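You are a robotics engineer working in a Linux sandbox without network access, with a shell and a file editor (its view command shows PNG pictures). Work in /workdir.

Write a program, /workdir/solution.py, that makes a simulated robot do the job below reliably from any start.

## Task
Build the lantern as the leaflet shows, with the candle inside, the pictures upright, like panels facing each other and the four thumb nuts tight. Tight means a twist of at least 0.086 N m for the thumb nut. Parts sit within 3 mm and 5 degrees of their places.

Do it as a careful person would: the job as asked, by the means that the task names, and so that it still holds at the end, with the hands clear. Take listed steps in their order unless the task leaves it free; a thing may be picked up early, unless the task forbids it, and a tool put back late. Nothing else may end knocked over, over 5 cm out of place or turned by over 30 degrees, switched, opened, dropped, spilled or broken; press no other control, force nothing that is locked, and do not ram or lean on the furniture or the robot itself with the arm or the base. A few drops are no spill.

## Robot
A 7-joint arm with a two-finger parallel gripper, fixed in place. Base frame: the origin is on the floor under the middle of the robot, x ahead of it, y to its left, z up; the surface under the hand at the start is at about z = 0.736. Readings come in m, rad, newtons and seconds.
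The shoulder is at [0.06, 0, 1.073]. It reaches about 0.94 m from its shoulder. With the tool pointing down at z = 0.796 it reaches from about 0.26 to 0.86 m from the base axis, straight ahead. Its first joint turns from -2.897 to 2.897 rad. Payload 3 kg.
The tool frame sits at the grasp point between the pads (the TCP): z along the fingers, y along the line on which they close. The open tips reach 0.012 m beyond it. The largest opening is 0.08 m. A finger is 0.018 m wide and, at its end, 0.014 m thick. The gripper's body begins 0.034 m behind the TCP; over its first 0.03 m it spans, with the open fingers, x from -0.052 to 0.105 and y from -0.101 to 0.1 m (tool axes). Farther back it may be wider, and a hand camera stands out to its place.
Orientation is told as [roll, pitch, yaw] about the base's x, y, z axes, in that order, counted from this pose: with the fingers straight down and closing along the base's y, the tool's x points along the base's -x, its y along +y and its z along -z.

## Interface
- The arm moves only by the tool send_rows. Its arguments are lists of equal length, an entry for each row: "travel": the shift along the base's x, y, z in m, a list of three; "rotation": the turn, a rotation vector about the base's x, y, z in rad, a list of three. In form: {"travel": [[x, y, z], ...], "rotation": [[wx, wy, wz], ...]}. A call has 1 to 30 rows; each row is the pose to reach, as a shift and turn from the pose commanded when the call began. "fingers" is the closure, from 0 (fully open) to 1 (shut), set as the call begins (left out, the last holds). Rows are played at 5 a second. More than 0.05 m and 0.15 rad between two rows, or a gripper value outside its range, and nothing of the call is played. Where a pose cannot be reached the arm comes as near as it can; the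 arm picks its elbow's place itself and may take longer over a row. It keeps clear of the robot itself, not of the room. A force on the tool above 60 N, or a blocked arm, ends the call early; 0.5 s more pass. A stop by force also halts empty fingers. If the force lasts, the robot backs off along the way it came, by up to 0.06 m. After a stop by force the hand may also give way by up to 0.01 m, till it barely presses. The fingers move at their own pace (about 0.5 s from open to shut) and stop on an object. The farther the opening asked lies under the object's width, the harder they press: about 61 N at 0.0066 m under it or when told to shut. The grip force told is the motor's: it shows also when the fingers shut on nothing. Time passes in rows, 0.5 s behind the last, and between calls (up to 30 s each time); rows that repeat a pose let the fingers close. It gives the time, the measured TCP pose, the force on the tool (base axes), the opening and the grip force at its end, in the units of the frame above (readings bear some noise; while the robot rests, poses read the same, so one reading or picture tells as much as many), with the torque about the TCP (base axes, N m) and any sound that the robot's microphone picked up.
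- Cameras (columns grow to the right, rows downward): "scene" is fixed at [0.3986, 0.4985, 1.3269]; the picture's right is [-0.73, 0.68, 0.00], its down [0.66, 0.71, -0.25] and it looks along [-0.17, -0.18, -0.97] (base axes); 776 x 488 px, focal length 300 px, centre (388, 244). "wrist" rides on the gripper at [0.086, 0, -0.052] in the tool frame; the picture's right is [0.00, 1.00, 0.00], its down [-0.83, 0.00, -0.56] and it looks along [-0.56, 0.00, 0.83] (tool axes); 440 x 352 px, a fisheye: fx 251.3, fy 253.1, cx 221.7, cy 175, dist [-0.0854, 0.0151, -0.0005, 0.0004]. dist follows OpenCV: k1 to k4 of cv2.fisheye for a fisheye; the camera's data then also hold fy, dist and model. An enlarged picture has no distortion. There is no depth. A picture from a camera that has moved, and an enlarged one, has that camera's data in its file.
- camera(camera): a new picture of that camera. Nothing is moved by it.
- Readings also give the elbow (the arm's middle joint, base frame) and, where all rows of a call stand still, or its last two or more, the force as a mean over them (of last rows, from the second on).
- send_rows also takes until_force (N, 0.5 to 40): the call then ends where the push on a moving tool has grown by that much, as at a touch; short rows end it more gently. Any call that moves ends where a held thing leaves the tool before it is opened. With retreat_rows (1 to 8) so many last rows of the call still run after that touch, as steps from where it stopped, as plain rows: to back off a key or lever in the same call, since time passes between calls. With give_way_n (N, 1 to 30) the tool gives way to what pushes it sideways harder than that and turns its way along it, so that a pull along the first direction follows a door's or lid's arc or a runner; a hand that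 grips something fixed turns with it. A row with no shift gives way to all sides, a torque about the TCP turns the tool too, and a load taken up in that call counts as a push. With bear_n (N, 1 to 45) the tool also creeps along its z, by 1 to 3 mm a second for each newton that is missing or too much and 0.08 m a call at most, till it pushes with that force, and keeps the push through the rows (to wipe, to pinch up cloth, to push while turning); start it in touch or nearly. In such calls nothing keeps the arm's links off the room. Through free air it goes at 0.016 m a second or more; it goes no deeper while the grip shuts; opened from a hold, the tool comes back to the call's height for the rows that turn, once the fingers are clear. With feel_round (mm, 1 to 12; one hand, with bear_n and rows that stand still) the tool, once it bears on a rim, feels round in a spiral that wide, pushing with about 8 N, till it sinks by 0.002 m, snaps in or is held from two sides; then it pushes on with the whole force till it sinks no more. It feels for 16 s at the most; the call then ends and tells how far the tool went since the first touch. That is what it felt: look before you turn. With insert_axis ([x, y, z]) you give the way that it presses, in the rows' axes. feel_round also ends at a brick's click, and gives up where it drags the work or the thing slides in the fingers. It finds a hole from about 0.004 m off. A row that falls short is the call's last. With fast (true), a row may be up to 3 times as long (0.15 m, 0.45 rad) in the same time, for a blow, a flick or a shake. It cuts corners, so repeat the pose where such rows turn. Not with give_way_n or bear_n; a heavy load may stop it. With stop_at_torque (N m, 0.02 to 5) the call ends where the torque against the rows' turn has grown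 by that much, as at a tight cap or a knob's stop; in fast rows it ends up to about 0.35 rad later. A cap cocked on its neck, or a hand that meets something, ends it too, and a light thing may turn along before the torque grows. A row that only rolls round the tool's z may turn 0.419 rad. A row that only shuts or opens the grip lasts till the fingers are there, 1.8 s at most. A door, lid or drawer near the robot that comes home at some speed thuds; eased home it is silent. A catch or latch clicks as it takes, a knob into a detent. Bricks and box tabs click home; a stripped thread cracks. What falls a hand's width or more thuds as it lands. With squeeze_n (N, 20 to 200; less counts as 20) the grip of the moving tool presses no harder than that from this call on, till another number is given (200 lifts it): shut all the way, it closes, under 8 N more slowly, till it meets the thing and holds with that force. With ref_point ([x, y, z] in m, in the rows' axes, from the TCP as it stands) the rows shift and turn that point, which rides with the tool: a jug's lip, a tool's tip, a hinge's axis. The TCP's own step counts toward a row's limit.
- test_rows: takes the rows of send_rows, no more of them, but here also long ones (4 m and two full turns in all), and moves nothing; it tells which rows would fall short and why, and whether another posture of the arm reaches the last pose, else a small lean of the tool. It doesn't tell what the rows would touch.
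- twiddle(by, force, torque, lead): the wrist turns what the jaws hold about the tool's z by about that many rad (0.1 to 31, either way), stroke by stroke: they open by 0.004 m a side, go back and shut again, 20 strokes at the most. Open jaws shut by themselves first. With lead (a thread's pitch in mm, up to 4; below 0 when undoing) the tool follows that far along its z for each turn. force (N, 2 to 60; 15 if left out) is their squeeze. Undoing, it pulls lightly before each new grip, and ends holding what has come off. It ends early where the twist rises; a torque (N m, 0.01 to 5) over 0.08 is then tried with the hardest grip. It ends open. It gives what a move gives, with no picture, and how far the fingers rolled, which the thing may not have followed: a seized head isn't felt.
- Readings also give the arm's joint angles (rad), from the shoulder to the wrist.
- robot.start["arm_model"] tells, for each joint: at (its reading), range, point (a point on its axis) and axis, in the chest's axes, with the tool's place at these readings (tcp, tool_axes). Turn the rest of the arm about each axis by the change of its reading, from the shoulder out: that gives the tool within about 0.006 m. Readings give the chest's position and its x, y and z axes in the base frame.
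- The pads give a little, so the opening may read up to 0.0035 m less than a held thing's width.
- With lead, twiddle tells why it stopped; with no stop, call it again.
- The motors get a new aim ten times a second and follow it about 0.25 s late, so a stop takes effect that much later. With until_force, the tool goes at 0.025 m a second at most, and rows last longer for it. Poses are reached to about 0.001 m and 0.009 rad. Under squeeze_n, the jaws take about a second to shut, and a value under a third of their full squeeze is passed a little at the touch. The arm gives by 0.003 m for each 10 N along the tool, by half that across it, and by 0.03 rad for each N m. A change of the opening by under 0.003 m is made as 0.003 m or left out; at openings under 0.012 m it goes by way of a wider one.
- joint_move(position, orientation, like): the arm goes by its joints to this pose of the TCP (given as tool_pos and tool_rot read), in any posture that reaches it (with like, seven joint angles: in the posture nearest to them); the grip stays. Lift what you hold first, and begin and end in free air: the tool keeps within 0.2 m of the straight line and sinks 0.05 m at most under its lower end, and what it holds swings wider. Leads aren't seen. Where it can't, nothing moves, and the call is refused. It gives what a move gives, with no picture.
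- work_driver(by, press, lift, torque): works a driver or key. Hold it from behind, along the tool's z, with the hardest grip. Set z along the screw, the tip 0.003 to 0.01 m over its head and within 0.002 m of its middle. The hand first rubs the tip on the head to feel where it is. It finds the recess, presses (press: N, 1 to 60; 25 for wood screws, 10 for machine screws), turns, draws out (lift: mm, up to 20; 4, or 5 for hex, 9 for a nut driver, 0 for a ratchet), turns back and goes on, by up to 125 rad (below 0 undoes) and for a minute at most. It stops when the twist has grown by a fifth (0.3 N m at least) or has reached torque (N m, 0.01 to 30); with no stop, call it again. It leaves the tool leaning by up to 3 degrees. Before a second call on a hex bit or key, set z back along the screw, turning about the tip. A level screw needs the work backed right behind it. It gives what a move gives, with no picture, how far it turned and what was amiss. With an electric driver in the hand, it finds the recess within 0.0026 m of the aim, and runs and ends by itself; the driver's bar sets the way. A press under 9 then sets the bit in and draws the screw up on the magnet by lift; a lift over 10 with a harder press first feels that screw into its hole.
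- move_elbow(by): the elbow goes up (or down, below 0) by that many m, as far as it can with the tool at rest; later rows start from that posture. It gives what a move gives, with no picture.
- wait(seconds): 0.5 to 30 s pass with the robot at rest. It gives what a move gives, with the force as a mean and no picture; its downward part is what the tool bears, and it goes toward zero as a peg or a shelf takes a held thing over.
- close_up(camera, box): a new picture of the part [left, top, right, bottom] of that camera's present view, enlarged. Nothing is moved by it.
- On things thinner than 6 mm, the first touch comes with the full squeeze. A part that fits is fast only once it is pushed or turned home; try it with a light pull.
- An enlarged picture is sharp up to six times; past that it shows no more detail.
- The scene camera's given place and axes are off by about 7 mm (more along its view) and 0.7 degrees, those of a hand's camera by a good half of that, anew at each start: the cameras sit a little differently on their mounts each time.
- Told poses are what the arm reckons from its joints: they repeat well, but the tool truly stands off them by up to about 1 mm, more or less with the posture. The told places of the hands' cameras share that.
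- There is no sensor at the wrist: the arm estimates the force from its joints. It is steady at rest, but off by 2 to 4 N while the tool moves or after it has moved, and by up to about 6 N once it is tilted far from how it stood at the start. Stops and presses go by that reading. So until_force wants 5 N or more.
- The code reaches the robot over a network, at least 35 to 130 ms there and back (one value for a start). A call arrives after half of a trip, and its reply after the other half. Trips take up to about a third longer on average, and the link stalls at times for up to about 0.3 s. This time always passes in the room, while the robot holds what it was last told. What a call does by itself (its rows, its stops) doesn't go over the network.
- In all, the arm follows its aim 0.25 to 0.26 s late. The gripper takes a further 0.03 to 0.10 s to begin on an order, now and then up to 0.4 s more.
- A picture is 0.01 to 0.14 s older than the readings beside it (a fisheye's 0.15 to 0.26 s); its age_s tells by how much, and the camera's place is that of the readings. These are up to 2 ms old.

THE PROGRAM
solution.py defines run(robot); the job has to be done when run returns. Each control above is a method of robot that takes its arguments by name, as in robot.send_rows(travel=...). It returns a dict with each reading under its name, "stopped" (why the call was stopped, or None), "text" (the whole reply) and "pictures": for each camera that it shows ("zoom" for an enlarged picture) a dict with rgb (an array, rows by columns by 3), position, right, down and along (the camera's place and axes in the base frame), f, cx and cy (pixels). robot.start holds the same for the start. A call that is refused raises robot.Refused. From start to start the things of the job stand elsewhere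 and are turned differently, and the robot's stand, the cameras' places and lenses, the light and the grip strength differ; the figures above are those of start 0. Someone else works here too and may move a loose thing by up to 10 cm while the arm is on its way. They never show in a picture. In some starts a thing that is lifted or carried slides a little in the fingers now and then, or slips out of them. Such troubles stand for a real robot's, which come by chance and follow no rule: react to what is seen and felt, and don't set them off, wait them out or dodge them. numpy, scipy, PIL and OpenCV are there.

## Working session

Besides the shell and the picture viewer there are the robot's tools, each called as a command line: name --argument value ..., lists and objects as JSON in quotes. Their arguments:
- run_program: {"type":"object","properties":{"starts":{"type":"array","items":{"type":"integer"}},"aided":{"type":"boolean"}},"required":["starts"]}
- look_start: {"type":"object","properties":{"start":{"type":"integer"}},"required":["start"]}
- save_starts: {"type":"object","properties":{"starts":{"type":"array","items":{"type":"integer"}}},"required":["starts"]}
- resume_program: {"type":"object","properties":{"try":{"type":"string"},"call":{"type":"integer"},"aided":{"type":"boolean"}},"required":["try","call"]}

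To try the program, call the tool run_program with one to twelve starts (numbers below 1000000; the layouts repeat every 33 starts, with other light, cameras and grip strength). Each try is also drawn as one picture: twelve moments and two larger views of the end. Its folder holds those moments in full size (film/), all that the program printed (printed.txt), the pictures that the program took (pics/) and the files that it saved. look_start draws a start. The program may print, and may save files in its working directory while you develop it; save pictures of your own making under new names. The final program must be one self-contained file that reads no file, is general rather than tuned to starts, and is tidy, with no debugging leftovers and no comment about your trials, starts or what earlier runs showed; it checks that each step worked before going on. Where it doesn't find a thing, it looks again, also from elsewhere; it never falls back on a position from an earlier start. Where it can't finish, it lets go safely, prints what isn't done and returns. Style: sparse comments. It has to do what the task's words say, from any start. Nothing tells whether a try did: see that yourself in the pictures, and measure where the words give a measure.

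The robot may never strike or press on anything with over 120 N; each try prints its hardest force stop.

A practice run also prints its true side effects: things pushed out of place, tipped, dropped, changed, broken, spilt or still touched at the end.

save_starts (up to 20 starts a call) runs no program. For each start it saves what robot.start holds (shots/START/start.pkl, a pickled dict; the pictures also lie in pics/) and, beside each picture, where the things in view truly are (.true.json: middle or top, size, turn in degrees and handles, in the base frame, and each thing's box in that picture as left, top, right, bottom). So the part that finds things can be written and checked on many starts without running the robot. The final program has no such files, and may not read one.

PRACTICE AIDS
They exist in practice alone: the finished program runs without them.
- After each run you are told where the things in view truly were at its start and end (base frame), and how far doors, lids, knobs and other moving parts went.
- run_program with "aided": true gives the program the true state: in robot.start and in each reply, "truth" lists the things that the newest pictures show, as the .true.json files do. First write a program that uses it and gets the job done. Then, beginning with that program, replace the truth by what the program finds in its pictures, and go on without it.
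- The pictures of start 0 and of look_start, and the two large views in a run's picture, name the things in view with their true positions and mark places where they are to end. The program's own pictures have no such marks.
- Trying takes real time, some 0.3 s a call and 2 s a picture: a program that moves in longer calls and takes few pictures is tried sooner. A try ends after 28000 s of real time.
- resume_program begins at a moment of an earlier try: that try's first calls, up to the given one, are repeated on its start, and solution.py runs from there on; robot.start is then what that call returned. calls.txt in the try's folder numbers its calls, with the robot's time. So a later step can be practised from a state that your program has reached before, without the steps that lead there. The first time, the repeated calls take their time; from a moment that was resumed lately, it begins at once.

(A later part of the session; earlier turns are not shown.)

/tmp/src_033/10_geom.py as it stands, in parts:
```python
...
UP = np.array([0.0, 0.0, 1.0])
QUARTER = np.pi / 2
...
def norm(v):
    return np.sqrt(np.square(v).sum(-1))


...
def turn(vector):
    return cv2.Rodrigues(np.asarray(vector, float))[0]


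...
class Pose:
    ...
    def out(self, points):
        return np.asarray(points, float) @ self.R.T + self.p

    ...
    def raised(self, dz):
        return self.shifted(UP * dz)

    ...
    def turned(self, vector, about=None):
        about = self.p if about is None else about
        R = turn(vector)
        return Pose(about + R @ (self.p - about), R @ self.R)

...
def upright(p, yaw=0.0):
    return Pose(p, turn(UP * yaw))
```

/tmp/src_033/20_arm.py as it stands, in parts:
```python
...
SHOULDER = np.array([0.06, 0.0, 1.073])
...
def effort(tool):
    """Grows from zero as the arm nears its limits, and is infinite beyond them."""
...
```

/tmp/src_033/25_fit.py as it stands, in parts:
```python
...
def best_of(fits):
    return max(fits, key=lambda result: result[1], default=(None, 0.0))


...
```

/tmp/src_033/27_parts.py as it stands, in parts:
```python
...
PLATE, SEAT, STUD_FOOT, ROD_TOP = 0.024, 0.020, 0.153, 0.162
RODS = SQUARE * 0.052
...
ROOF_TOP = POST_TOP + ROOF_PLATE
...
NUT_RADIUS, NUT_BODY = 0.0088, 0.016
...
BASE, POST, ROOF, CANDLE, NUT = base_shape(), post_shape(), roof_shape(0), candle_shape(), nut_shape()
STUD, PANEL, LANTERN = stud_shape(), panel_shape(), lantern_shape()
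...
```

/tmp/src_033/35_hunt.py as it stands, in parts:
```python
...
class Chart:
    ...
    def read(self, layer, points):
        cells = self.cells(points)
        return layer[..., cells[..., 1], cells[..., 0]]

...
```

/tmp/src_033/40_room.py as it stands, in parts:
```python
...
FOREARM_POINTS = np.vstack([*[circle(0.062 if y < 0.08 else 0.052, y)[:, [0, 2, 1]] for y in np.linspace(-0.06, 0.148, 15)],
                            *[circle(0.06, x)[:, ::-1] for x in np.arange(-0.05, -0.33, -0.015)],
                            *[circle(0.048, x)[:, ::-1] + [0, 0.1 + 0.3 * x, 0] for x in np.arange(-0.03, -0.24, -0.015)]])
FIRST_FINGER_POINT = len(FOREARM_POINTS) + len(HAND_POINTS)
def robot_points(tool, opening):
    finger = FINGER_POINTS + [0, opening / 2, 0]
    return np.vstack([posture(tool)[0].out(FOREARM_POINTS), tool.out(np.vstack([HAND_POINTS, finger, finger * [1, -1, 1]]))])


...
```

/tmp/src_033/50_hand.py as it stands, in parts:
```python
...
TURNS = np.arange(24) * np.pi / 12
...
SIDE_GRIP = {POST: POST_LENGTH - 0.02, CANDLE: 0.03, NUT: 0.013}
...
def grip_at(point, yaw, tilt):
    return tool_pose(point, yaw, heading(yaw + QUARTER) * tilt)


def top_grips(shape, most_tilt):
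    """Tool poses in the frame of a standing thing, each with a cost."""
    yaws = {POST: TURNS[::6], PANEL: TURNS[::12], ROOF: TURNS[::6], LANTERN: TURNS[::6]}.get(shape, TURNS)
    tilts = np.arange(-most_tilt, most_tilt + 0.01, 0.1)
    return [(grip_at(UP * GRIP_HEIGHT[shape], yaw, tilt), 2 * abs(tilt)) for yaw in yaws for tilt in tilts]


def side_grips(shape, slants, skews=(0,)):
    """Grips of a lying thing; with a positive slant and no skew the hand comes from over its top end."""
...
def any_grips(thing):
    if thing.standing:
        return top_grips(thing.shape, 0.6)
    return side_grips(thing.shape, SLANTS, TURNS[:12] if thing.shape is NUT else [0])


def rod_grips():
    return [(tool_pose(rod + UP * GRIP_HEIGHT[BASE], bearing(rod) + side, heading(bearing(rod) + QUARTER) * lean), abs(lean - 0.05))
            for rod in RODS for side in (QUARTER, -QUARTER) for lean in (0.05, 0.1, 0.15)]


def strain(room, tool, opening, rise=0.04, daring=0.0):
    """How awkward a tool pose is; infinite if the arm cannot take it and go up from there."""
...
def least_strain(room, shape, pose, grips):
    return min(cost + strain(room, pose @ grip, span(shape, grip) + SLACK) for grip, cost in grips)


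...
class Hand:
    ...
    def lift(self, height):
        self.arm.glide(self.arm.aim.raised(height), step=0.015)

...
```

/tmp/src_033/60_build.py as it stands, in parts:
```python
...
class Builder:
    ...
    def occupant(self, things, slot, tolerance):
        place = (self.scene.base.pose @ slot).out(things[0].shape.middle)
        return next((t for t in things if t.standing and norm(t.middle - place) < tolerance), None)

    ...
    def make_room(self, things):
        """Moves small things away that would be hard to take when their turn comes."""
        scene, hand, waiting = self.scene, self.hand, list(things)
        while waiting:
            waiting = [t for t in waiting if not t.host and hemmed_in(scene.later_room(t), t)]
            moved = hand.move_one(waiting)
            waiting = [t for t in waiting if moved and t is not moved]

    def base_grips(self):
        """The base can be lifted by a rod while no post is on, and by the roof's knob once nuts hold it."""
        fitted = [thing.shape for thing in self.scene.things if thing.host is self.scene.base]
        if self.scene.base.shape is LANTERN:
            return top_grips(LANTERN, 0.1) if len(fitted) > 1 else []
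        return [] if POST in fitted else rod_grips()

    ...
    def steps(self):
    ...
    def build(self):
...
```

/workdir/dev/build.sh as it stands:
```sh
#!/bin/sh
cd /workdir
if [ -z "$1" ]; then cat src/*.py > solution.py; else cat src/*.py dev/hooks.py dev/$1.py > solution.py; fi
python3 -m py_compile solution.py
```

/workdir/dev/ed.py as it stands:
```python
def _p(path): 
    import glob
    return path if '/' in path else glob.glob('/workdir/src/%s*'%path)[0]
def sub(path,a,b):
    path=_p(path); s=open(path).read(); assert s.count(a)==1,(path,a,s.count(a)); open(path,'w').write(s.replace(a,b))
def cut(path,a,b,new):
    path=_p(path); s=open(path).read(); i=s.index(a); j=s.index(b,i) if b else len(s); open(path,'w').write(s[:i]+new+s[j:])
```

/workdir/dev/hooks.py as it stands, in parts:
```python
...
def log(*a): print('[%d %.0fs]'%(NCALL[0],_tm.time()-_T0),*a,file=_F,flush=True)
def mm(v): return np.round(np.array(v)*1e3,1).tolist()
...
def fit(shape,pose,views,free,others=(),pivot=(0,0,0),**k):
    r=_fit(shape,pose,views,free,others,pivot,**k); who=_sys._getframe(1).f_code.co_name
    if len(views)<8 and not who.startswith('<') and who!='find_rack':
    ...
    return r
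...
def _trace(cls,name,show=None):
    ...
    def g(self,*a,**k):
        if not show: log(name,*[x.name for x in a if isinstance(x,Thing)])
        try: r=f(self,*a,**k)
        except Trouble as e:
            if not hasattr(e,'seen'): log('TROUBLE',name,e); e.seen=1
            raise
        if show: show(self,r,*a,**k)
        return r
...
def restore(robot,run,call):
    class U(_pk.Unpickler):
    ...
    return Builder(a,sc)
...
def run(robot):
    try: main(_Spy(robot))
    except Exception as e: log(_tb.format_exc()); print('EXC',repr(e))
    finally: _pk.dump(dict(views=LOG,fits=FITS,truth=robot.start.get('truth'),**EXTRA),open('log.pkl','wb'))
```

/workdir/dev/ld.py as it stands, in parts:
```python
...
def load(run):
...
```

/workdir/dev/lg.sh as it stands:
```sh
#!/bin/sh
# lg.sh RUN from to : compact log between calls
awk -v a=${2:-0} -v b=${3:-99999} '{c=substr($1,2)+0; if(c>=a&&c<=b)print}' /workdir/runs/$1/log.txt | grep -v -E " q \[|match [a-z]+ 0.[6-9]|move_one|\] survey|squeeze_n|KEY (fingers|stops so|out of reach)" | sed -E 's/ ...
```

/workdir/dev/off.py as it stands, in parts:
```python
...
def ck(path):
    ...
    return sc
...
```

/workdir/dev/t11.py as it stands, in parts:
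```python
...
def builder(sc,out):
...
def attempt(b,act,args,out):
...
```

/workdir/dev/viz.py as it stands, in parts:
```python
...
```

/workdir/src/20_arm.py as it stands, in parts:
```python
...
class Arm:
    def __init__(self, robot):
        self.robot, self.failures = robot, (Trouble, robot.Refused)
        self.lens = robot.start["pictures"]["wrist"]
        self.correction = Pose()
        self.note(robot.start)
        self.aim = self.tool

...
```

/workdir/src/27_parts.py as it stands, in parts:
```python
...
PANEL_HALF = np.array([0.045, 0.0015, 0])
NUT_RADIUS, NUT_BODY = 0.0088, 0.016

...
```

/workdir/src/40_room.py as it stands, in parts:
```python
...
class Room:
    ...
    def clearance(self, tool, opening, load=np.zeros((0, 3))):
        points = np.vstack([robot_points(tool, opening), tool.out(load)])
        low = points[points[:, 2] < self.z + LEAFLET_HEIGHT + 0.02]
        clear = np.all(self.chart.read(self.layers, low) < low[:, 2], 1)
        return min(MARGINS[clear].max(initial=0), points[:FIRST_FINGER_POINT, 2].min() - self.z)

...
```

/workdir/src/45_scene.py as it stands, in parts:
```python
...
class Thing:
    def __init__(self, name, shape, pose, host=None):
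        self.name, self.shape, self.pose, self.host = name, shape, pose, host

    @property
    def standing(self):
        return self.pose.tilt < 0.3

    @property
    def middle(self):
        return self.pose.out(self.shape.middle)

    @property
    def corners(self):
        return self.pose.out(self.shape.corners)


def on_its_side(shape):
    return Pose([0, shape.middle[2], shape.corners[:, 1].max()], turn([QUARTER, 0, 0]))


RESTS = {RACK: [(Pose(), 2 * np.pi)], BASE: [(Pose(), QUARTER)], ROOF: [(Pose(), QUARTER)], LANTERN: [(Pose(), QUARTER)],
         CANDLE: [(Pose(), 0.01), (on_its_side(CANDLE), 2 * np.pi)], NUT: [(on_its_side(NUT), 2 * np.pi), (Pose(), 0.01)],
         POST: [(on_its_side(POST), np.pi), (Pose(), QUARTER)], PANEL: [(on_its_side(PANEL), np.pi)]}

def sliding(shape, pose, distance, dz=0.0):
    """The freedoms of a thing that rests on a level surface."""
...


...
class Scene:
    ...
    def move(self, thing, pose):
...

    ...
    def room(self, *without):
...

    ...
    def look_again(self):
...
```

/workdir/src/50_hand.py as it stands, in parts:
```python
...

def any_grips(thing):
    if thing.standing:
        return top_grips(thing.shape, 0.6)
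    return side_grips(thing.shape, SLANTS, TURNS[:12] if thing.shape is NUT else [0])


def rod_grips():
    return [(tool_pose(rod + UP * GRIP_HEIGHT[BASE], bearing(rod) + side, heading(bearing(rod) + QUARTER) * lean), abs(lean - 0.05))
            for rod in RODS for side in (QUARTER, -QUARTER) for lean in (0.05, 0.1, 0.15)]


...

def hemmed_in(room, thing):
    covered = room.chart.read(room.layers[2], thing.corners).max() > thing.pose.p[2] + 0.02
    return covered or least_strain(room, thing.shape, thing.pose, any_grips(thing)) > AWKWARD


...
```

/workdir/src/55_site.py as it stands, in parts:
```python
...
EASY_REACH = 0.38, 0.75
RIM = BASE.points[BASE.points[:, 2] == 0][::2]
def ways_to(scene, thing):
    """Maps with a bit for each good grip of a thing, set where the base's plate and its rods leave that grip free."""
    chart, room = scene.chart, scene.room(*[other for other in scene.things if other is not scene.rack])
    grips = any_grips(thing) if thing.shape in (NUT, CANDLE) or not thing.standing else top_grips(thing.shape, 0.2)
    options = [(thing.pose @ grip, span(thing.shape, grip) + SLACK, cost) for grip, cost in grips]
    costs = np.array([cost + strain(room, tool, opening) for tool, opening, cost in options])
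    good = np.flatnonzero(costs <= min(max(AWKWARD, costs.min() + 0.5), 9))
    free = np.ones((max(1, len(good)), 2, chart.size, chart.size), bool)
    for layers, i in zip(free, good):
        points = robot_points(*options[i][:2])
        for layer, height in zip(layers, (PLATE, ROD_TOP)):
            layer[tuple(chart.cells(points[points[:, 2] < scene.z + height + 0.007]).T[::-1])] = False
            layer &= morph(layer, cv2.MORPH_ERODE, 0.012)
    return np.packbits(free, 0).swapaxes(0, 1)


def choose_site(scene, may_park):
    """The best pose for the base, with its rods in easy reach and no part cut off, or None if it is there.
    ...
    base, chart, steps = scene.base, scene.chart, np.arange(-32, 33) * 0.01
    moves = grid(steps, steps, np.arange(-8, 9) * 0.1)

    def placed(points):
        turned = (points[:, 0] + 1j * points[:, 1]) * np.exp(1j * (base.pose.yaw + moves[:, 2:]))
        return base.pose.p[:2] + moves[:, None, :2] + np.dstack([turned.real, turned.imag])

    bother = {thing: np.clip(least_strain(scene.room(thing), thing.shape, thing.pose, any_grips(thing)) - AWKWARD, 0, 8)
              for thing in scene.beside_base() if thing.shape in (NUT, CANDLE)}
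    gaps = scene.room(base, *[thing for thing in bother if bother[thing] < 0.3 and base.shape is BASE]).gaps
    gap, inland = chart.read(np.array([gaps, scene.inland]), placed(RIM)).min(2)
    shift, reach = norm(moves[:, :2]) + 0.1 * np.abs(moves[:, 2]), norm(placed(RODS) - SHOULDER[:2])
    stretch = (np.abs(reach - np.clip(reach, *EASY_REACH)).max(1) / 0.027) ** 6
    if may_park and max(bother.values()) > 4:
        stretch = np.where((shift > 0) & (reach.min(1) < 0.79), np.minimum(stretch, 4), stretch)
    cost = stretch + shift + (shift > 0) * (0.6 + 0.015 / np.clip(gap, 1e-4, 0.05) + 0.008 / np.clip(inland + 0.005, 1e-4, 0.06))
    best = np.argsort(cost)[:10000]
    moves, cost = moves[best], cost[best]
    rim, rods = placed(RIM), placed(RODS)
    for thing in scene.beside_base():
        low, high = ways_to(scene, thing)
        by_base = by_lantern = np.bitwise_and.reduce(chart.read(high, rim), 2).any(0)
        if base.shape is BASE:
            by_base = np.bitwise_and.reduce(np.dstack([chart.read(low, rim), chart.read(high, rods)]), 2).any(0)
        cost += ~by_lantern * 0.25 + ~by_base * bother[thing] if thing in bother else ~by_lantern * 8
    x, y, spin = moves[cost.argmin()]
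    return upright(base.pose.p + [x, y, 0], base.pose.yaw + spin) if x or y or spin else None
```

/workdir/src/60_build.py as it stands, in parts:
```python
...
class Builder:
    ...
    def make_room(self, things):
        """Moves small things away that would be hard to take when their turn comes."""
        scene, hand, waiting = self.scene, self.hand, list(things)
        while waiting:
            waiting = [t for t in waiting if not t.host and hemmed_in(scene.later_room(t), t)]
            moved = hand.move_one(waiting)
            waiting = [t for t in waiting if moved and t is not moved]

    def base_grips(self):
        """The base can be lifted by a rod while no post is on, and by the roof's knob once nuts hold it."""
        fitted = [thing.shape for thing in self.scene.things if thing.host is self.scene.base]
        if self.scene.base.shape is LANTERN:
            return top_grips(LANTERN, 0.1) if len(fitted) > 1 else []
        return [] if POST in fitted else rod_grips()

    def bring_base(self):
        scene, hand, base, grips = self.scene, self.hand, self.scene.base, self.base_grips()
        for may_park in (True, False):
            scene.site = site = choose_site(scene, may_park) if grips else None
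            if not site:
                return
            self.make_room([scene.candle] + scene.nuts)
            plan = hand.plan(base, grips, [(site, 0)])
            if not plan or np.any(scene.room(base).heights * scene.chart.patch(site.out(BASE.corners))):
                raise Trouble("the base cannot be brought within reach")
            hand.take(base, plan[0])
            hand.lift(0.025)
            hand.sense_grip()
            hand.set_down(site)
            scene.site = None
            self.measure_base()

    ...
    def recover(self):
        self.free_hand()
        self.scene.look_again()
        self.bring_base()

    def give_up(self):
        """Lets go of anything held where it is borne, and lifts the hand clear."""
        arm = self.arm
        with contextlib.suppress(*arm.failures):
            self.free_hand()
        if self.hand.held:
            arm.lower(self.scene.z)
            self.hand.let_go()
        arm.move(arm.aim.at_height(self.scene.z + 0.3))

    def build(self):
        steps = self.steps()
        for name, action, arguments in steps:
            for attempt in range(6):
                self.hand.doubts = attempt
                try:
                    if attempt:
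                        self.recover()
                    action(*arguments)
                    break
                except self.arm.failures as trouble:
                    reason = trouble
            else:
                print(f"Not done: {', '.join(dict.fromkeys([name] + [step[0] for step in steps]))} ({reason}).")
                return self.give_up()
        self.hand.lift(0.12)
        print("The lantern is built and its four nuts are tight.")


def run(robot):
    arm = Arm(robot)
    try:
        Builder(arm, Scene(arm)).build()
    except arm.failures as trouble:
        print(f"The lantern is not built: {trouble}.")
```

```bash
cd /workdir && PYTHONPATH=dev python3 - <<'E'
from ed import *
sub('45','''def on_its_side(shape):
    return Pose([0, shape.middle[2], shape.corners[:, 1].max()], turn([QUARTER, 0, 0]))
''','''def on_its_side(shape, tilt=QUARTER):
    pose = Pose(-shape.middle).turned([tilt, 0, 0], np.zeros(3))
    return pose.raised(-pose.out(shape.corners)[:, 2].min())
''')
sub('45','''         CANDLE: [(Pose(), 0.01), (on_its_side(CANDLE), 2 * np.pi)], NUT: [(on_its_side(NUT), 2 * np.pi), (Pose(), 0.01)],
         POST: [(on_its_side(POST), np.pi), (Pose(), QUARTER)], PANEL: [(on_its_side(PANEL), np.pi)]}''',
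'''         NUT: [(on_its_side(NUT), 2 * np.pi), (Pose(), 0.01), (on_its_side(NUT, ON_CONE), 2 * np.pi)],
         CANDLE: [(Pose(), 0.01), (on_its_side(CANDLE), 2 * np.pi)],
         POST: [(on_its_side(POST), np.pi), (Pose(), QUARTER)], PANEL: [(on_its_side(PANEL), np.pi)]}''')
sub('27','NUT_RADIUS, NUT_BODY = 0.0088, 0.016','NUT_RADIUS, NUT_BODY, ON_CONE = 0.0088, 0.016, 2.275')
E
cd dev; cat t28.py; cat > t30.py <<'E'
from off import *
for r,f in (('033_start1',137),('033_start18',115)):
    L,V=load(r); F=L['fits'][f]; views=[V[n] for n in F['views']]; p=Pose(*F['pose']); m=p.out(NUT.middle); z=L['scene']['z']
    res=[fit(NUT,g,views,sliding(NUT,g,.005,.003),pivot=NUT.middle,step=.0018,tries=1) for y in np.arange(10)*np.pi/5 for g in [upright([*m[:2],z],y)@on_its_side(NUT,ON_CONE)]]
    print(r,[round(s,2) for _,s in res],mm(best_of(res)[0].out(NUT.middle)),z, mm(on_its_side(NUT,ON_CONE).out(NUT.middle)))
for s in NUT,CANDLE,POST,PANEL: print(on_its_side(s).p,[0,s.middle[2],s.corners[:,1].max()])
E
timeout 300 python3 t30.py
```

```text
from off import *
import glob,re
for s,c,p in (27,780,(0.555,0.164,.748)),(18,470,(0.402,0.517,0.901)),(31,650,(.665,.53,.756)):
    L,V=load(f'030_start{s}'); sc=ck(f'/workdir/runs/030_start{s}/ck{c}.pkl'); sc.grey=finger_colour(V[0])
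    on=[n for n in sc.nuts if n.host]; sc.close_lantern(); sc.things+=on
    sc.views=[V[i] for i,m in enumerate(L['views']) if c-27<=m['call']<=c and tuple(m['box']) in Scene.TILES]
    n=[t for t in sc.nuts if not t.host and sc.taken(t.middle,t) or s==31 and not t.host][0]; n.pose=None; t=time.time()
    print(s,len(sc.views),[(round(sh,2),round(po.tilt,1),mm(po.out(NUT.middle)-p)) for po,sh in sc.candidates([n])],time.time()-t)
033_start1 [np.float64(0.32), np.float64(0.3), np.float64(0.26), np.float64(0.3), np.float64(0.27), np.float64(0.8), np.float64(0.79), np.float64(0.25), np.float64(0.31), np.float64(0.28)] [449.6, 325.2, 755.9] 0.7467957694060955 [0.0, 0.0, 9.3]
033_start18 [np.float64(0.25), np.float64(0.32), np.float64(0.33), np.float64(0.26), np.float64(0.25), np.float64(0.25), np.float64(0.74), np.float64(0.73), np.float64(0.22), np.float64(0.27)] [248.3, 367.2, 746.4] 0.7355543307202175 [0.0, 0.0, 9.3]
[0.     0.012  0.0088] [0, np.float64(0.012), np.float64(0.0088)]
[0.     0.033  0.0191] [0, np.float64(0.033), np.float64(0.0191)]
[0.     0.0625 0.01  ] [0, np.float64(0.0625), np.float64(0.01)]
[0.     0.06   0.0015] [0, np.float64(0.06), np.float64(0.0015)]
```

```bash
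cd /workdir && PYTHONPATH=dev python3 - <<'E'
from ed import *
sub('40','''        clear = np.all(self.chart.read(self.layers, low) < low[:, 2], 1)
''','''        clear = np.all(np.maximum(self.chart.read(self.layers, low), self.z - 0.001) < low[:, 2], 1)
''')
sub('50','def rod_grips():','def rod_grips(rods):')
sub('50','for rod in RODS for side in','for rod in rods for side in')
sub('50','''def any_grips(thing):
    if thing.standing:
''','''def any_grips(thing):
    if thing.standing or thing.shape not in SIDE_GRIP:
''')
sub('50','''def hemmed_in(room''','''def handier_end(room, post):
    """Either end of a lying post can count as its top."""
    ends = post.pose, post.pose.turned(UP * np.pi, post.middle)
    return min(ends, key=lambda pose: least_strain(room, POST, pose, any_grips(post)))


def hemmed_in(room''')
cut('60','    def base_grips','    def bring_base','''    def base_grips(self):
        """The base can be lifted by a bare rod, and by the roof's knob once nuts hold it."""
        scene = self.scene
        if scene.base.shape is LANTERN:
            return top_grips(LANTERN, 0.1) if sum(nut.host is scene.base for nut in scene.nuts) > 1 else []
        return rod_grips([rod for rod in RODS if not self.occupant(scene.posts, Pose(rod + UP * SEAT), 0.01)])

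''')
sub('60','hand.lift(0.025)','hand.lift(0.035)')
sub('60','''        self.scene.look_again()
''','''        self.scene.look_again()
        for post in self.scene.posts:
            if not post.standing:
                post.pose = handier_end(self.scene.room(post), post)
''')
cut('55','    gap, inland = chart.read','    rim, rods = placed','''    moves = moves[(chart.read(np.minimum(gaps, scene.inland), base.pose.p[:2] + moves[:, :2]) > 0.06) | ~moves.any(1)]
    gap, inland = chart.read(np.array([gaps, scene.inland]), placed(RIM)).min(2)
    shift, reach = norm(moves[:, :2]) + 0.1 * np.abs(moves[:, 2]), norm(placed(RODS) - SHOULDER[:2])
    stretch = (np.abs(reach - np.clip(reach, *EASY_REACH)).max(1) / 0.027) ** 6
    if may_park and max(bother.values(), default=0) > 4:
        stretch = np.where((shift > 0) & (reach.min(1) < 0.79), np.minimum(stretch, 4), stretch)
    cost = stretch + shift + (shift > 0) * (0.6 + 0.015 / np.clip(gap, 1e-4, 0.05) + 0.008 / np.clip(inland + 0.005, 1e-4, 0.06))
    best = np.argsort(cost)[:10000]
    moves, cost = moves[best], cost[best]
''')
E
cd dev; cat > t29.py <<'E'
from t11 import *
import tracemalloc
for r in ('033_start13','033_start20','033_start0','033_start3'):
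    c=max(int(re.search(r'ck(\d+)',p).group(1)) for p in glob.glob(f'/workdir/runs/{r}/ck*'))
    sc=ck(f'/workdir/runs/{r}/ck{c}.pkl'); out=[]; b=builder(sc,out); t=time.time()
    for post in sc.posts:
        if not post.standing: post.pose=handier_end(sc.room(post),post)
    tracemalloc.start(); choose_site(sc,True); print('peak',tracemalloc.get_traced_memory()[1]/1e6); tracemalloc.stop()
    for nm,act,args in b.steps():
        if nm=='panels' or not attempt(b,act,args,out): break
    print(r,round(time.time()-t),' '.join(out))
E
OMP_NUM_THREADS=1 timeout 500 python3 t29.py
```

```text
peak 85.038219
033_start13 22 bas(3°,34 >3°,34 h35 d22 up) TROUBLE0 no way to tak; TROUBLE1 no way to tak; TROUBLE2 no way to tak; TROUBLE3 no way to tak; TROUBLE4 no way to tak; STUCK
peak 56.663596
033_start20 17 TROUBLE0 no way to tak; TROUBLE1 no way to tak; TROUBLE2 no way to tak; TROUBLE3 no way to tak; TROUBLE4 no way to tak; STUCK
peak 85.748209
033_start0 24 TROUBLE0 no way to tak; TROUBLE1 no way to tak; TROUBLE2 no way to tak; TROUBLE3 no way to tak; TROUBLE4 no way to tak; STUCK
peak 85.302057
033_start3 21 can(0°,2 >0°,14 h171 d172 LIE) can(0°,8 >0°,14 h121 d174 LIE) can(22°,14 >68°,12 h180 d255 up) can(0°,22 >0°,14) n2(11°,8 >11°,22 h125 d69 LIE) pos(0°,14 >0°,8) pos(0°,14 >0°,8) pos(0°,14 >0°,8) pos(0°,14 >0°,8)
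```

```bash
cd /workdir/dev; cat > t31.py <<'E'
from t11 import *
def why(room,tool,op):
    if effort(tool)==np.inf: return 'E'
    p=robot_points(tool,op); ins=np.maximum(room.chart.read(room.layers[0],p),room.z-.001)>p[:,2]
    return ('A' if ins[:len(FOREARM_POINTS)].any() else '')+('H' if ins[len(FOREARM_POINTS):FIRST_FINGER_POINT].any() else '')+('F' if ins[FIRST_FINGER_POINT:].any() else '') or '.'
if __name__=='__main__':
  for r in ('033_start13','033_start20','033_start0'):
    c=max(int(re.search(r'ck(\d+)',p).group(1)) for p in glob.glob(f'/workdir/runs/{r}/ck*'))
    sc=ck(f'/workdir/runs/{r}/ck{c}.pkl'); t=([t for t in sc.posts if not t.standing] or [sc.candle])[0]
    for room in sc.room(t),sc.room(t,sc.base):
      if t.shape is POST:
        for pose in t.pose,t.pose.turned(UP*np.pi,t.middle):
            print(r,mm(pose.out(UP*.105)),' '.join(why(room,pose@g,.034) for g,_ in side_grips(POST,np.arange(-6,7)*.19)))
      else:
        for tilt in np.arange(-.8,.81,.2): print('%.1f'%tilt,' '.join(why(room,t.pose@grip_at(UP*.039,y,tilt),.052) for y in TURNS))
        break
E
OMP_NUM_THREADS=1 timeout 500 python3 t31.py
```

```text
033_start13 [344.2, 551.4, 767.0] E E E E E E E H E . H E E E HF HF HF HF H H H H H H E E
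033_start13 [314.3, 631.0, 767.0] E E HF HF HF HF HF HF HF HF E E E E E HF E E E E E E E E E E
033_start13 [344.2, 551.4, 767.0] E E E E E E E H E . H E E E HF HF HF HF H H H H H H E E
033_start13 [314.3, 631.0, 767.0] E E HF HF HF HF HF HF HF HF E E E E E HF E E E E E E E E E E
033_start20 [378.8, -634.3, 754.5] E E E HF HF HF HF HF HF E E E E E E HF E E HF HF HF E E E E E
033_start20 [362.5, -550.9, 754.5] E E E E E HF HF HF E HF E E E E E E HF HF HF HF HF HF E E E E
033_start20 [378.8, -634.3, 754.5] E E E H H . . . . E E E E E E H E E . . . E E E E E
033_start20 [362.5, -550.9, 754.5] E E E E E HF HF HF E HF E E E E E E HF HF HF HF HF HF E E E E
-0.8 E E E E E E H H H H H HF E E E E E E E E E E E E
-0.6 E E AH AH H E H H H H H HF HF E E E E E E E E E E E
-0.4 E E H H H H H H H H H HF HF E E E E E E E E E E E
-0.2 HF HF H H H H H H H H H HF HF HF H H H E E E E H H HF
-0.0 HF HF H H H H H H H H H HF HF HF H H H E E E H H H HF
0.2 HF HF H H H H H H H H H HF HF HF H H H E E H H H H HF
0.4 HF HF H H H H H H H H H HF HF HF E E E E E E E E H HF
0.6 HF E E E E E H H H H H HF HF HF E E E E E E E H H HF
0.8 E E E E E E E H H H H HF HF E H H H E H H H H H HF
```

```bash
cd /workdir && PYTHONPATH=dev python3 - <<'E'
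from ed import *
sub('45','''    @property
    def middle(self):
        return self.pose.out(self.shape.middle)
''','''    @property
    def stray(self):
        """A small part that may be moved about until its turn comes."""
        return not self.host and (self.shape in (NUT, CANDLE) or self.shape is POST and not self.standing)

    @property
    def middle(self):
        return self.pose.out(self.shape.middle)
''')
sub('55','if thing.shape in (NUT, CANDLE) or not thing.standing else','if thing.stray else')
sub('55','if thing.shape in (NUT, CANDLE)}','if thing.stray}')
sub('50','if thing.standing or thing.shape not in SIDE_GRIP:','if thing.standing:')
sub('60','if not t.host and hemmed_in','if t.stray and hemmed_in')
sub('60','self.make_room([scene.candle] + scene.nuts)','self.make_room(scene.things)')
E
cd dev; sed -i "s/('033_start13','033_start20','033_start0','033_start3')/('033_start20',)/" t29.py; OMP_NUM_THREADS=1 timeout 500 python3 t29.py
```

```text
peak 56.73018
033_start20 20 bas(3°,34 >3°,34 h35 d32 up) TROUBLE0 no way to tak; TROUBLE1 no way to tak; TROUBLE2 no way to tak; TROUBLE3 no way to tak; TROUBLE4 no way to tak; STUCK
```

```bash
cd /workdir/dev; cat > t32.py <<'E'
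from t31 import *
r='033_start20'; sc=ck(f'/workdir/runs/{r}/ck470.pkl'); t=[t for t in sc.posts if not t.standing][0]; out=[]; b=builder(sc,out)
for _ in range(2):
    print(mm(t.pose.out(UP*.105)),[round(strain(sc.room(t,sc.base),t.pose@g,.034),1) for g,_ in any_grips(t)]); s=choose_site(sc,True); print(s and (mm(s.p-sc.base.pose.p),s.yaw-sc.base.pose.yaw))
    if s:
        o=sc.base.pose; sc.move(sc.base,s); print([why(sc.room(t),t.pose@g,.034) for g,_ in any_grips(t)]); sc.move(sc.base,o)
    t.pose=t.pose.turned(UP*np.pi,t.middle)
E
OMP_NUM_THREADS=1 timeout 500 python3 t32.py | sed 's/np.float64//g'
```

```text
[378.8, -634.3, 754.5] [inf, inf, inf, (1.0), (0.2), (0.2), (0.6), inf, inf, inf, inf, inf, (1.0), (0.2), (0.2), inf, inf, inf]
([-30.0, -10.0, 0.0], (0.10000000000000009))
['E', 'H', 'H', 'H', 'H', 'H', 'H', 'E', 'E', 'H', 'E', 'E', 'H', 'H', 'H', 'E', 'E', 'E']
[362.5, -550.9, 754.5] [inf, inf, inf, inf, inf, inf, inf, inf, inf, inf, inf, inf, inf, inf, inf, inf, inf, inf]
None
```

```bash
cd /workdir && PYTHONPATH=dev python3 - <<'E'
from ed import *
sub('55','        if base.shape is BASE:\n','        if all(post.host is not base for post in scene.posts):\n')
E
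cd dev; OMP_NUM_THREADS=1 timeout 200 python3 t29.py; OMP_NUM_THREADS=1 FULL=1 timeout 300 python3 t11.py 25:1
```

```text
peak 56.720916
033_start20 14 bas(3°,34 >3°,34 h35 d80 up) pos(11°,4 >11°,4 h95 d273 LIE) bas(3°,34 >3°,34 h35 d71 up) pos(11°,4 >79°,34 h20 d119 up) pos(0°,34 >0°,8)
25:1 20 bas(3°,34>3°,34 h35 d63 up) can(0°,34>0°,14) | n2(11°,14>79°,4 h30 d230 up) n0(11°,14>11°,22 h105 d100 LIE) n0(11°,8>79°,4 h60 d298 up) n1(22°,14>22°,14 h164 d273 LIE) n1(11°,22>79°,4 h30 d250 up) TROUBLE0 no way to tak; lan(0°,34>0°,34 h35 d67 up) n3(0°,14>0°,34 h146 d294 LIE) n3(44°,14>46°,4 h30 d297 up) 
```

```bash
cd /workdir && PYTHONPATH=dev python3 - <<'E'
from ed import *
sub('20','        self.robot, self.failures = robot, (Trouble, robot.Refused)\n','        self.robot = robot\n')
sub('60','contextlib.suppress(*arm.failures)','contextlib.suppress(Exception)')
sub('60','except self.arm.failures as trouble','except Exception as trouble')
sub('60','except arm.failures as trouble','except Exception as trouble')
sub('dev/hooks.py','''        except Trouble as e:
            if not hasattr(e,'seen'): log('TROUBLE',name,e); e.seen=1''','''        except Exception as e:
            if not hasattr(e,'seen'): log('TROUBLE',name,e if isinstance(e,Trouble) else 'BUG '+_tb.format_exc()); e.seen=1''')
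E
ls runs/033_start1/ck* runs/033_start18/ck* | sort -V | tr '\n' ' '; sed -n '676,684p' runs/033_start1/calls.txt
cat > dev/e8.py <<'E'
def main(robot):
    import os,glob,re
    S=int(os.getcwd().split('start')[-1]); run='033_start%d'%S; call={1:682,18:627}[S]
    c=max(c for c in (int(re.search(r'ck(\d+)',p).group(1)) for p in glob.glob(f'/workdir/runs/{run}/ck*')) if c<call)
    b=restore(robot,run,c); NCALL[0]=call; sc=b.scene
    def steps():
        yield 'r',b.recover,()
        for rod in RODS:
            if not b.occupant(sc.nuts,Pose(rod+UP*ROOF_TOP),.008): yield 'n',b.screw_on,(rod,)
    b.steps=steps; b.build()
E
dev/build.sh e8
```

```text
runs/033_start1/ck40.pkl runs/033_start1/ck92.pkl runs/033_start1/ck133.pkl runs/033_start1/ck176.pkl runs/033_start1/ck214.pkl runs/033_start1/ck250.pkl runs/033_start1/ck282.pkl runs/033_start1/ck311.pkl runs/033_start1/ck346.pkl runs/033_start1/ck374.pkl runs/033_start1/ck412.pkl runs/033_start1/ck448.pkl runs/033_start1/ck479.pkl runs/033_start1/ck511.pkl runs/033_start1/ck589.pkl runs/033_start1/ck661.pkl runs/033_start18/ck40.pkl runs/033_start18/ck83.pkl runs/033_start18/ck116.pkl runs/033_start18/ck147.pkl runs/033_start18/ck182.pkl runs/033_start18/ck223.pkl runs/033_start18/ck254.pkl runs/033_start18/ck281.pkl runs/033_start18/ck308.pkl runs/033_start18/ck334.pkl runs/033_start18/ck373.pkl runs/033_start18/ck406.pkl runs/033_start18/ck481.pkl runs/033_start18/ck563.pkl runs/033_start18/ck611.pkl 676 1326.0 s send_rows
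677 1327.4 s send_rows
678 1328.8 s send_rows
679 1330.8 s send_rows
680 1331.0 s close_up
681 1332.4 s send_rows
682 1334.0 s send_rows
683 1337.4 s send_rows
684 1339.9 s send_rows
```

resume_program --try "033_start1" --call 682 --aided true

```text
start 1: the program ran to its end; ended at 1974 s after 219 calls; force stops 0; side effects: none; picture: runs/034_start1/film.png
truly, at the start (base frame, m): lantern base middle [0.693, 0.226, 0.828], turned -50.0 degrees; battery candle middle [0.849, 0.251, 0.78], turned -99.0 degrees; lantern roof middle [0.487, 0.256, 0.769], turned -44.0 degrees; grooved post middle [0.508, 0.408, 0.817], turned -45.0 degrees; red lantern panel middle [0.579, 0.334, 0.815], turned -45.0 degrees; grooved post middle [0.54, 0.44, 0.817], turned -45.0 degrees; cream lantern panel middle [0.611, 0.365, 0.815], turned -45.0 degrees; grooved post middle [0.572, 0.471, 0.817], turned -45.0 degrees; red lantern panel middle [0.643, 0.397, 0.815], turned -45.0 degrees; grooved post middle [0.604, 0.503, 0.817], turned -45.0 degrees; cream lantern panel middle [0.675, 0.428, 0.815], turned -45.0 degrees; thumb nut middle [0.454, 0.371, 0.756], turned 118.0 degrees; thumb nut middle [0.79, 0.14, 0.756], turned 76.0 degrees; thumb nut middle [0.767, 0.088, 0.756], turned -133.0 degrees; thumb nut middle [0.557, 0.1, 0.756], turned 105.0 degrees; small pitcher middle [0.411, 0.413, 0.774], turned -44.0 degrees
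truly, at the end (base frame, m): lantern base middle [0.692, 0.227, 0.828], turned -50.0 degrees; lantern roof middle [0.693, 0.227, 0.914], turned -50.0 degrees; grooved post middle [0.766, 0.221, 0.829], turned 40.0 degrees; grooved post middle [0.686, 0.154, 0.829], turned 41.0 degrees; red lantern panel middle [0.652, 0.194, 0.831], turned -50.0 degrees; grooved post middle [0.619, 0.233, 0.829], turned 130.0 degrees; thumb nut middle [0.619, 0.234, 0.912], turned 101.0 degrees; thumb nut middle [0.766, 0.221, 0.912], turned -27.0 degrees; thumb nut middle [0.699, 0.301, 0.912], turned 168.0 degrees; thumb nut middle [0.686, 0.154, 0.912], turned -146.0 degrees; parts rack middle [0.606, 0.408, 0.763], turned -45.0 degrees; tea towel middle [0.936, -0.021, 0.766], its own corners [[0.998, 0.045, 0.75], [1.035, -0.045, 0.748], [1.015, -0.017, 0.781], [0.84, -0.024, 0.748]], 25% lying open; leaflet middle [0.88, 0.483, 0.88], turned -45.0 degrees
The lantern is built and its four nuts are tight.
```

```bash
cd /workdir && dev/lg.sh 034_start1 680 800 | grep -E "sight|plan|TROUBLE|take|inspect|GRIP" | head -30; cd dev; OMP_NUM_THREADS=1 timeout 570 python3 t11.py $(seq 0 23) $(seq 25 32)
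```

```text
[710] sight nut tilt 1.6 dz 0.000 [0.35]
[710] sight nut tilt 0 dz 0.000 [0.38 0.32]
[710] sight nut tilt 2.3 dz 0.000 [0.66]
[710] plan nut None
[710] plan nut None
[710] plan nut tilt 0.13/0.57 clear 0.004/0.006
[710] take nut
[713] fit#0 take NUT 0.56 [0.2 -0.5 0] [0 0 12.5]
[721] GRIP nut mid [3.3 -0.1 7.2] true-est [-0.6 0.7 1.0]
[724] GRIP nut mid [3.3 -0.1 7.4] true-est [-0.3 0.3 1.2]
[731] plan nut tilt 0.19/1.38 clear 0.022/0.004
[731] take nut
[734] fit#7 take NUT 0.74 [0.6 0.1 0] [0 0 9.8]
[742] GRIP nut mid [1.3 0 6.5] true-est [-0.4 0.2 0.1]
[749] plan nut tilt 0.00/0.00 clear 0.002/0.008
[749] take nut
[753] fit#11 take NUT 0.78 [-0.7 0.7 0] [0 0 0]
[763] GRIP nut mid [0.2 0.1 1.9] true-est [-1.0 -0.7 1.1]
1 17 moves 21 early cacan1n3 tight 6 SHORT15
0 17 moves 21 early baca tight 6 
2 18 moves 22 early n3baca tight 5 SHORT20
3 19 moves 24 early bacaca tight 4 
5 13 moves 20 early ca tight 4 
4 22 moves 21 early n1n3baca tight 5 
7 10 moves 19 early ca tight 6 SHORT6
6 25 moves 23 early can0n1baca tight 6 
8 24 moves 24 early can2n3baca tight 6 
9 26 moves 23 early can2baca tight 5 
10 21 moves 22 early baca tight 4 
11 25 moves 22 early can2baca tight 5 
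12 22 moves 24 early n0n1bacaca tight 4 
14 26 moves 23 early n0n1n2bacan3 tight 4 
13 39 moves 23 early n0n1n2n3baca tight 5 SHORT4
15 21 moves 23 early n3baca tight 4 
16 22 moves 22 early n2baca tight 4 
18 12 moves 19 early ca tight 4 
17 17 moves 22 early n1n3baca tight 7 
19 15 moves 20 early can0n3 tight 5 
21 21 moves 23 early n2baca tight 5 
20 39 moves 24 early can0n2n3baca tight 4 
22 14 moves 21 early can0n2 tight 4 
23 14 moves 19 early can2 tight 5 
25 20 moves 22 early baca tight 4 
26 26 moves 22 early n2bacan0 tight 7 
27 19 moves 22 early can0n2 tight 5 
28 15 moves 21 early ca tight 4 SHORT12
29 33 moves 24 early n0n1n2bacaca tight 4 SHORT9
30 41 moves 28 early n3bacan0n2n3bacan0 tight 4 
31 19 moves 23 early n1n2baca tight 4 
32 18 moves 21 early baca tight 5 
```

```bash
cd /workdir && awk 'length>120{print FILENAME": "length": "$0}' src/*.py | cut -c5-; which black ruff pyflakes flake8 pycodestyle 2>/dev/null
```

```text
20_arm.py: 121:     """With the elbow up: the wrist's frame, the elbow, the last joint's angle from mid range and the forearm's twist."""
20_arm.py: 124:     return [within_reach(tool_pose(start.p + t * (goal.p - start.p), yaw0 + t * (yaw1 - yaw0), lean0 + t * (lean1 - lean0)))
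20_arm.py: 125:             far, label = cv2.distanceTransformWithLabels(np.uint8(owner < 0), cv2.DIST_L2, 5, labelType=cv2.DIST_LABEL_PIXEL)
20_arm.py: 122:         if not stopped and (norm(self.tool.p - self.aim.p) > 0.0025 or norm(turn_of(self.tool.R @ self.aim.R.T)) > 0.025):
20_arm.py: 121:         spiral = [start.shifted(radius * t ** 0.5 * heading(5 * np.pi * t) - 0.0013 * UP) for t in np.linspace(0, 1, 21)]
25_fit.py: 135:     shape.solid(np.vstack([grid([-0.0105, 0.0105], [0.007, 0.015], [0.003]), grid([-0.0105, 0.0105], [0.012, 0.027], [-0.02, -0.04])]))
25_fit.py: 121:         self.normals = unit(view.project(pose.out(self.points + 1e-5 * self.tangents)) - self.pixels) @ [[0, 1], [-1, 0]]
27_parts.py: 122:     edges = [(0.0095, -0.005), (0.0095, 0.0095)], [(0.001, 0.0099), (0.0135, 0.01)], [(0.001, -0.0054), (0.0135, -0.0054)]
30_calib.py: 122:                                           np.cross(turn(y[3:]) @ pads_ray, MOUNT.into(pads) - y[:3])], x, x_scale=0.001).x
35_hunt.py: 123:                 cells, marks = self.cells(points[np.abs(wrap(along - k * np.pi / DIRECTIONS, np.pi)) < 0.27]), self.blank()
40_room.py: 124: FOREARM_POINTS = np.vstack([*[circle(0.062 if y < 0.08 else 0.052, y)[:, [0, 2, 1]] for y in np.linspace(-0.06, 0.148, 15)],
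40_room.py: 123:                             *[circle(0.048, x)[:, ::-1] + [0, 0.1 + 0.3 * x, 0] for x in np.arange(-0.03, -0.24, -0.015)]])
40_room.py: 125:     return np.vstack([posture(tool)[0].out(FOREARM_POINTS), tool.out(np.vstack([HAND_POINTS, finger, finger * [1, -1, 1]]))])
45_scene.py: 121: RESTS = {RACK: [(Pose(), 2 * np.pi)], BASE: [(Pose(), QUARTER)], ROOF: [(Pose(), QUARTER)], LANTERN: [(Pose(), QUARTER)],
45_scene.py: 134:     return np.vstack([freedoms(distance, distance, dz, rz=0 if standing and shape in (NUT, CANDLE) else spin), turning(hinges, 0.03)])
45_scene.py: 132:     VIEWPOINTS = [(-0.21, -0.16, 0.1), (-0.19, 0.13, 0.1), (0.05, 0.2, 0.1), (0.22, 0.11, 0.1), (0.19, -0.16, 0.1), (0, -0.06, 0.3)]
45_scene.py: 125:             rack = best_of(fit(FULL_RACK, g, views, sliding(RACK, g, 0.006, 0.012), step=0.002, tries=2) for g in guesses)[0]
45_scene.py: 121:             return [(place, 0) for place in self.base.pose.out(circle(0.053, ROOF_TOP, 4)) if self.base.shape is LANTERN]
45_scene.py: 129:                         for view in views for guess in hunt(FULL_RACK, Pose(), 2 * np.pi, [view], Chart(spot, 0.28), self.z, 12)]
45_scene.py: 125:         red, green, blue = colour_at(spot + circle(0.004, 0, 8), self.views, [(self.base.shape, self.base.pose)]) / self.grey
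45_scene.py: 126:             known = self.taken(middle, thing) or any(s > 0.5 and norm(p.out(shape.middle) - middle) < 0.014 for p, s in found)
50_hand.py: 125:         grips.append((lying.inv() @ tool.at_height(max(tool.p[2], lowest)), 0.3 * (skew != 0) + 0.5 * abs(np.sin(2 * skew))))
50_hand.py: 132:     return [(tool_pose(rod + UP * GRIP_HEIGHT[BASE], bearing(rod) + side, heading(bearing(rod) + QUARTER) * lean), abs(lean - 0.05))
50_hand.py: 123:             while z < room.z + 0.36 and any(room.clearance(pose.at_height(z), arm.opening, load) < 0.014 for pose in path):
50_hand.py: 133:             routes.append((z + 0.1 * abs(offset), [pose.at_height(z) for pose in ([start, via, goal] if offset else [start, goal])]))
50_hand.py: 126:         pose, share = fit(shape, thing.pose, views, sliding(shape, thing.pose, 0.006), self.scene.shapes(thing), shape.middle)
50_hand.py: 123:         slid, slid_share = fit(shape, slid, views, freedoms(play / 2, 0.001, play / 2, *rocking), pivot=pivot, step=0.0008)
50_hand.py: 122:         return self.plan(thing, grips, [(upright(place, yaw), cost) for place, cost in spots for yaw in TURNS], then=then)
50_hand.py: 123:         goals = [(upright(place, yaw) @ lying, cost) for place, cost in self.scene.free_spots(thing) for yaw in TURNS[::2]]
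55_site.py: 129:     cost = stretch + shift + (shift > 0) * (0.6 + 0.015 / np.clip(gap, 1e-4, 0.05) + 0.008 / np.clip(inland + 0.005, 1e-4, 0.06))
60_build.py: 133:         pose, share = fit(STUD, Pose(top), [self.arm.look(top, 0.015)], freedoms(0.0015, 0.0015), self.scene.shapes(self.scene.base))
60_build.py: 125:             pose, share = fit(POST, post.pose, [view], freedoms(0.002, 0.002, rz=0.08), self.scene.shapes(post), step=0.0008)
60_build.py: 138:                 yield "panels", self.install, (pair, [upright(0.052 * heading(side) + UP * PLATE, side + q) for q in (QUARTER, -QUARTER)])
```

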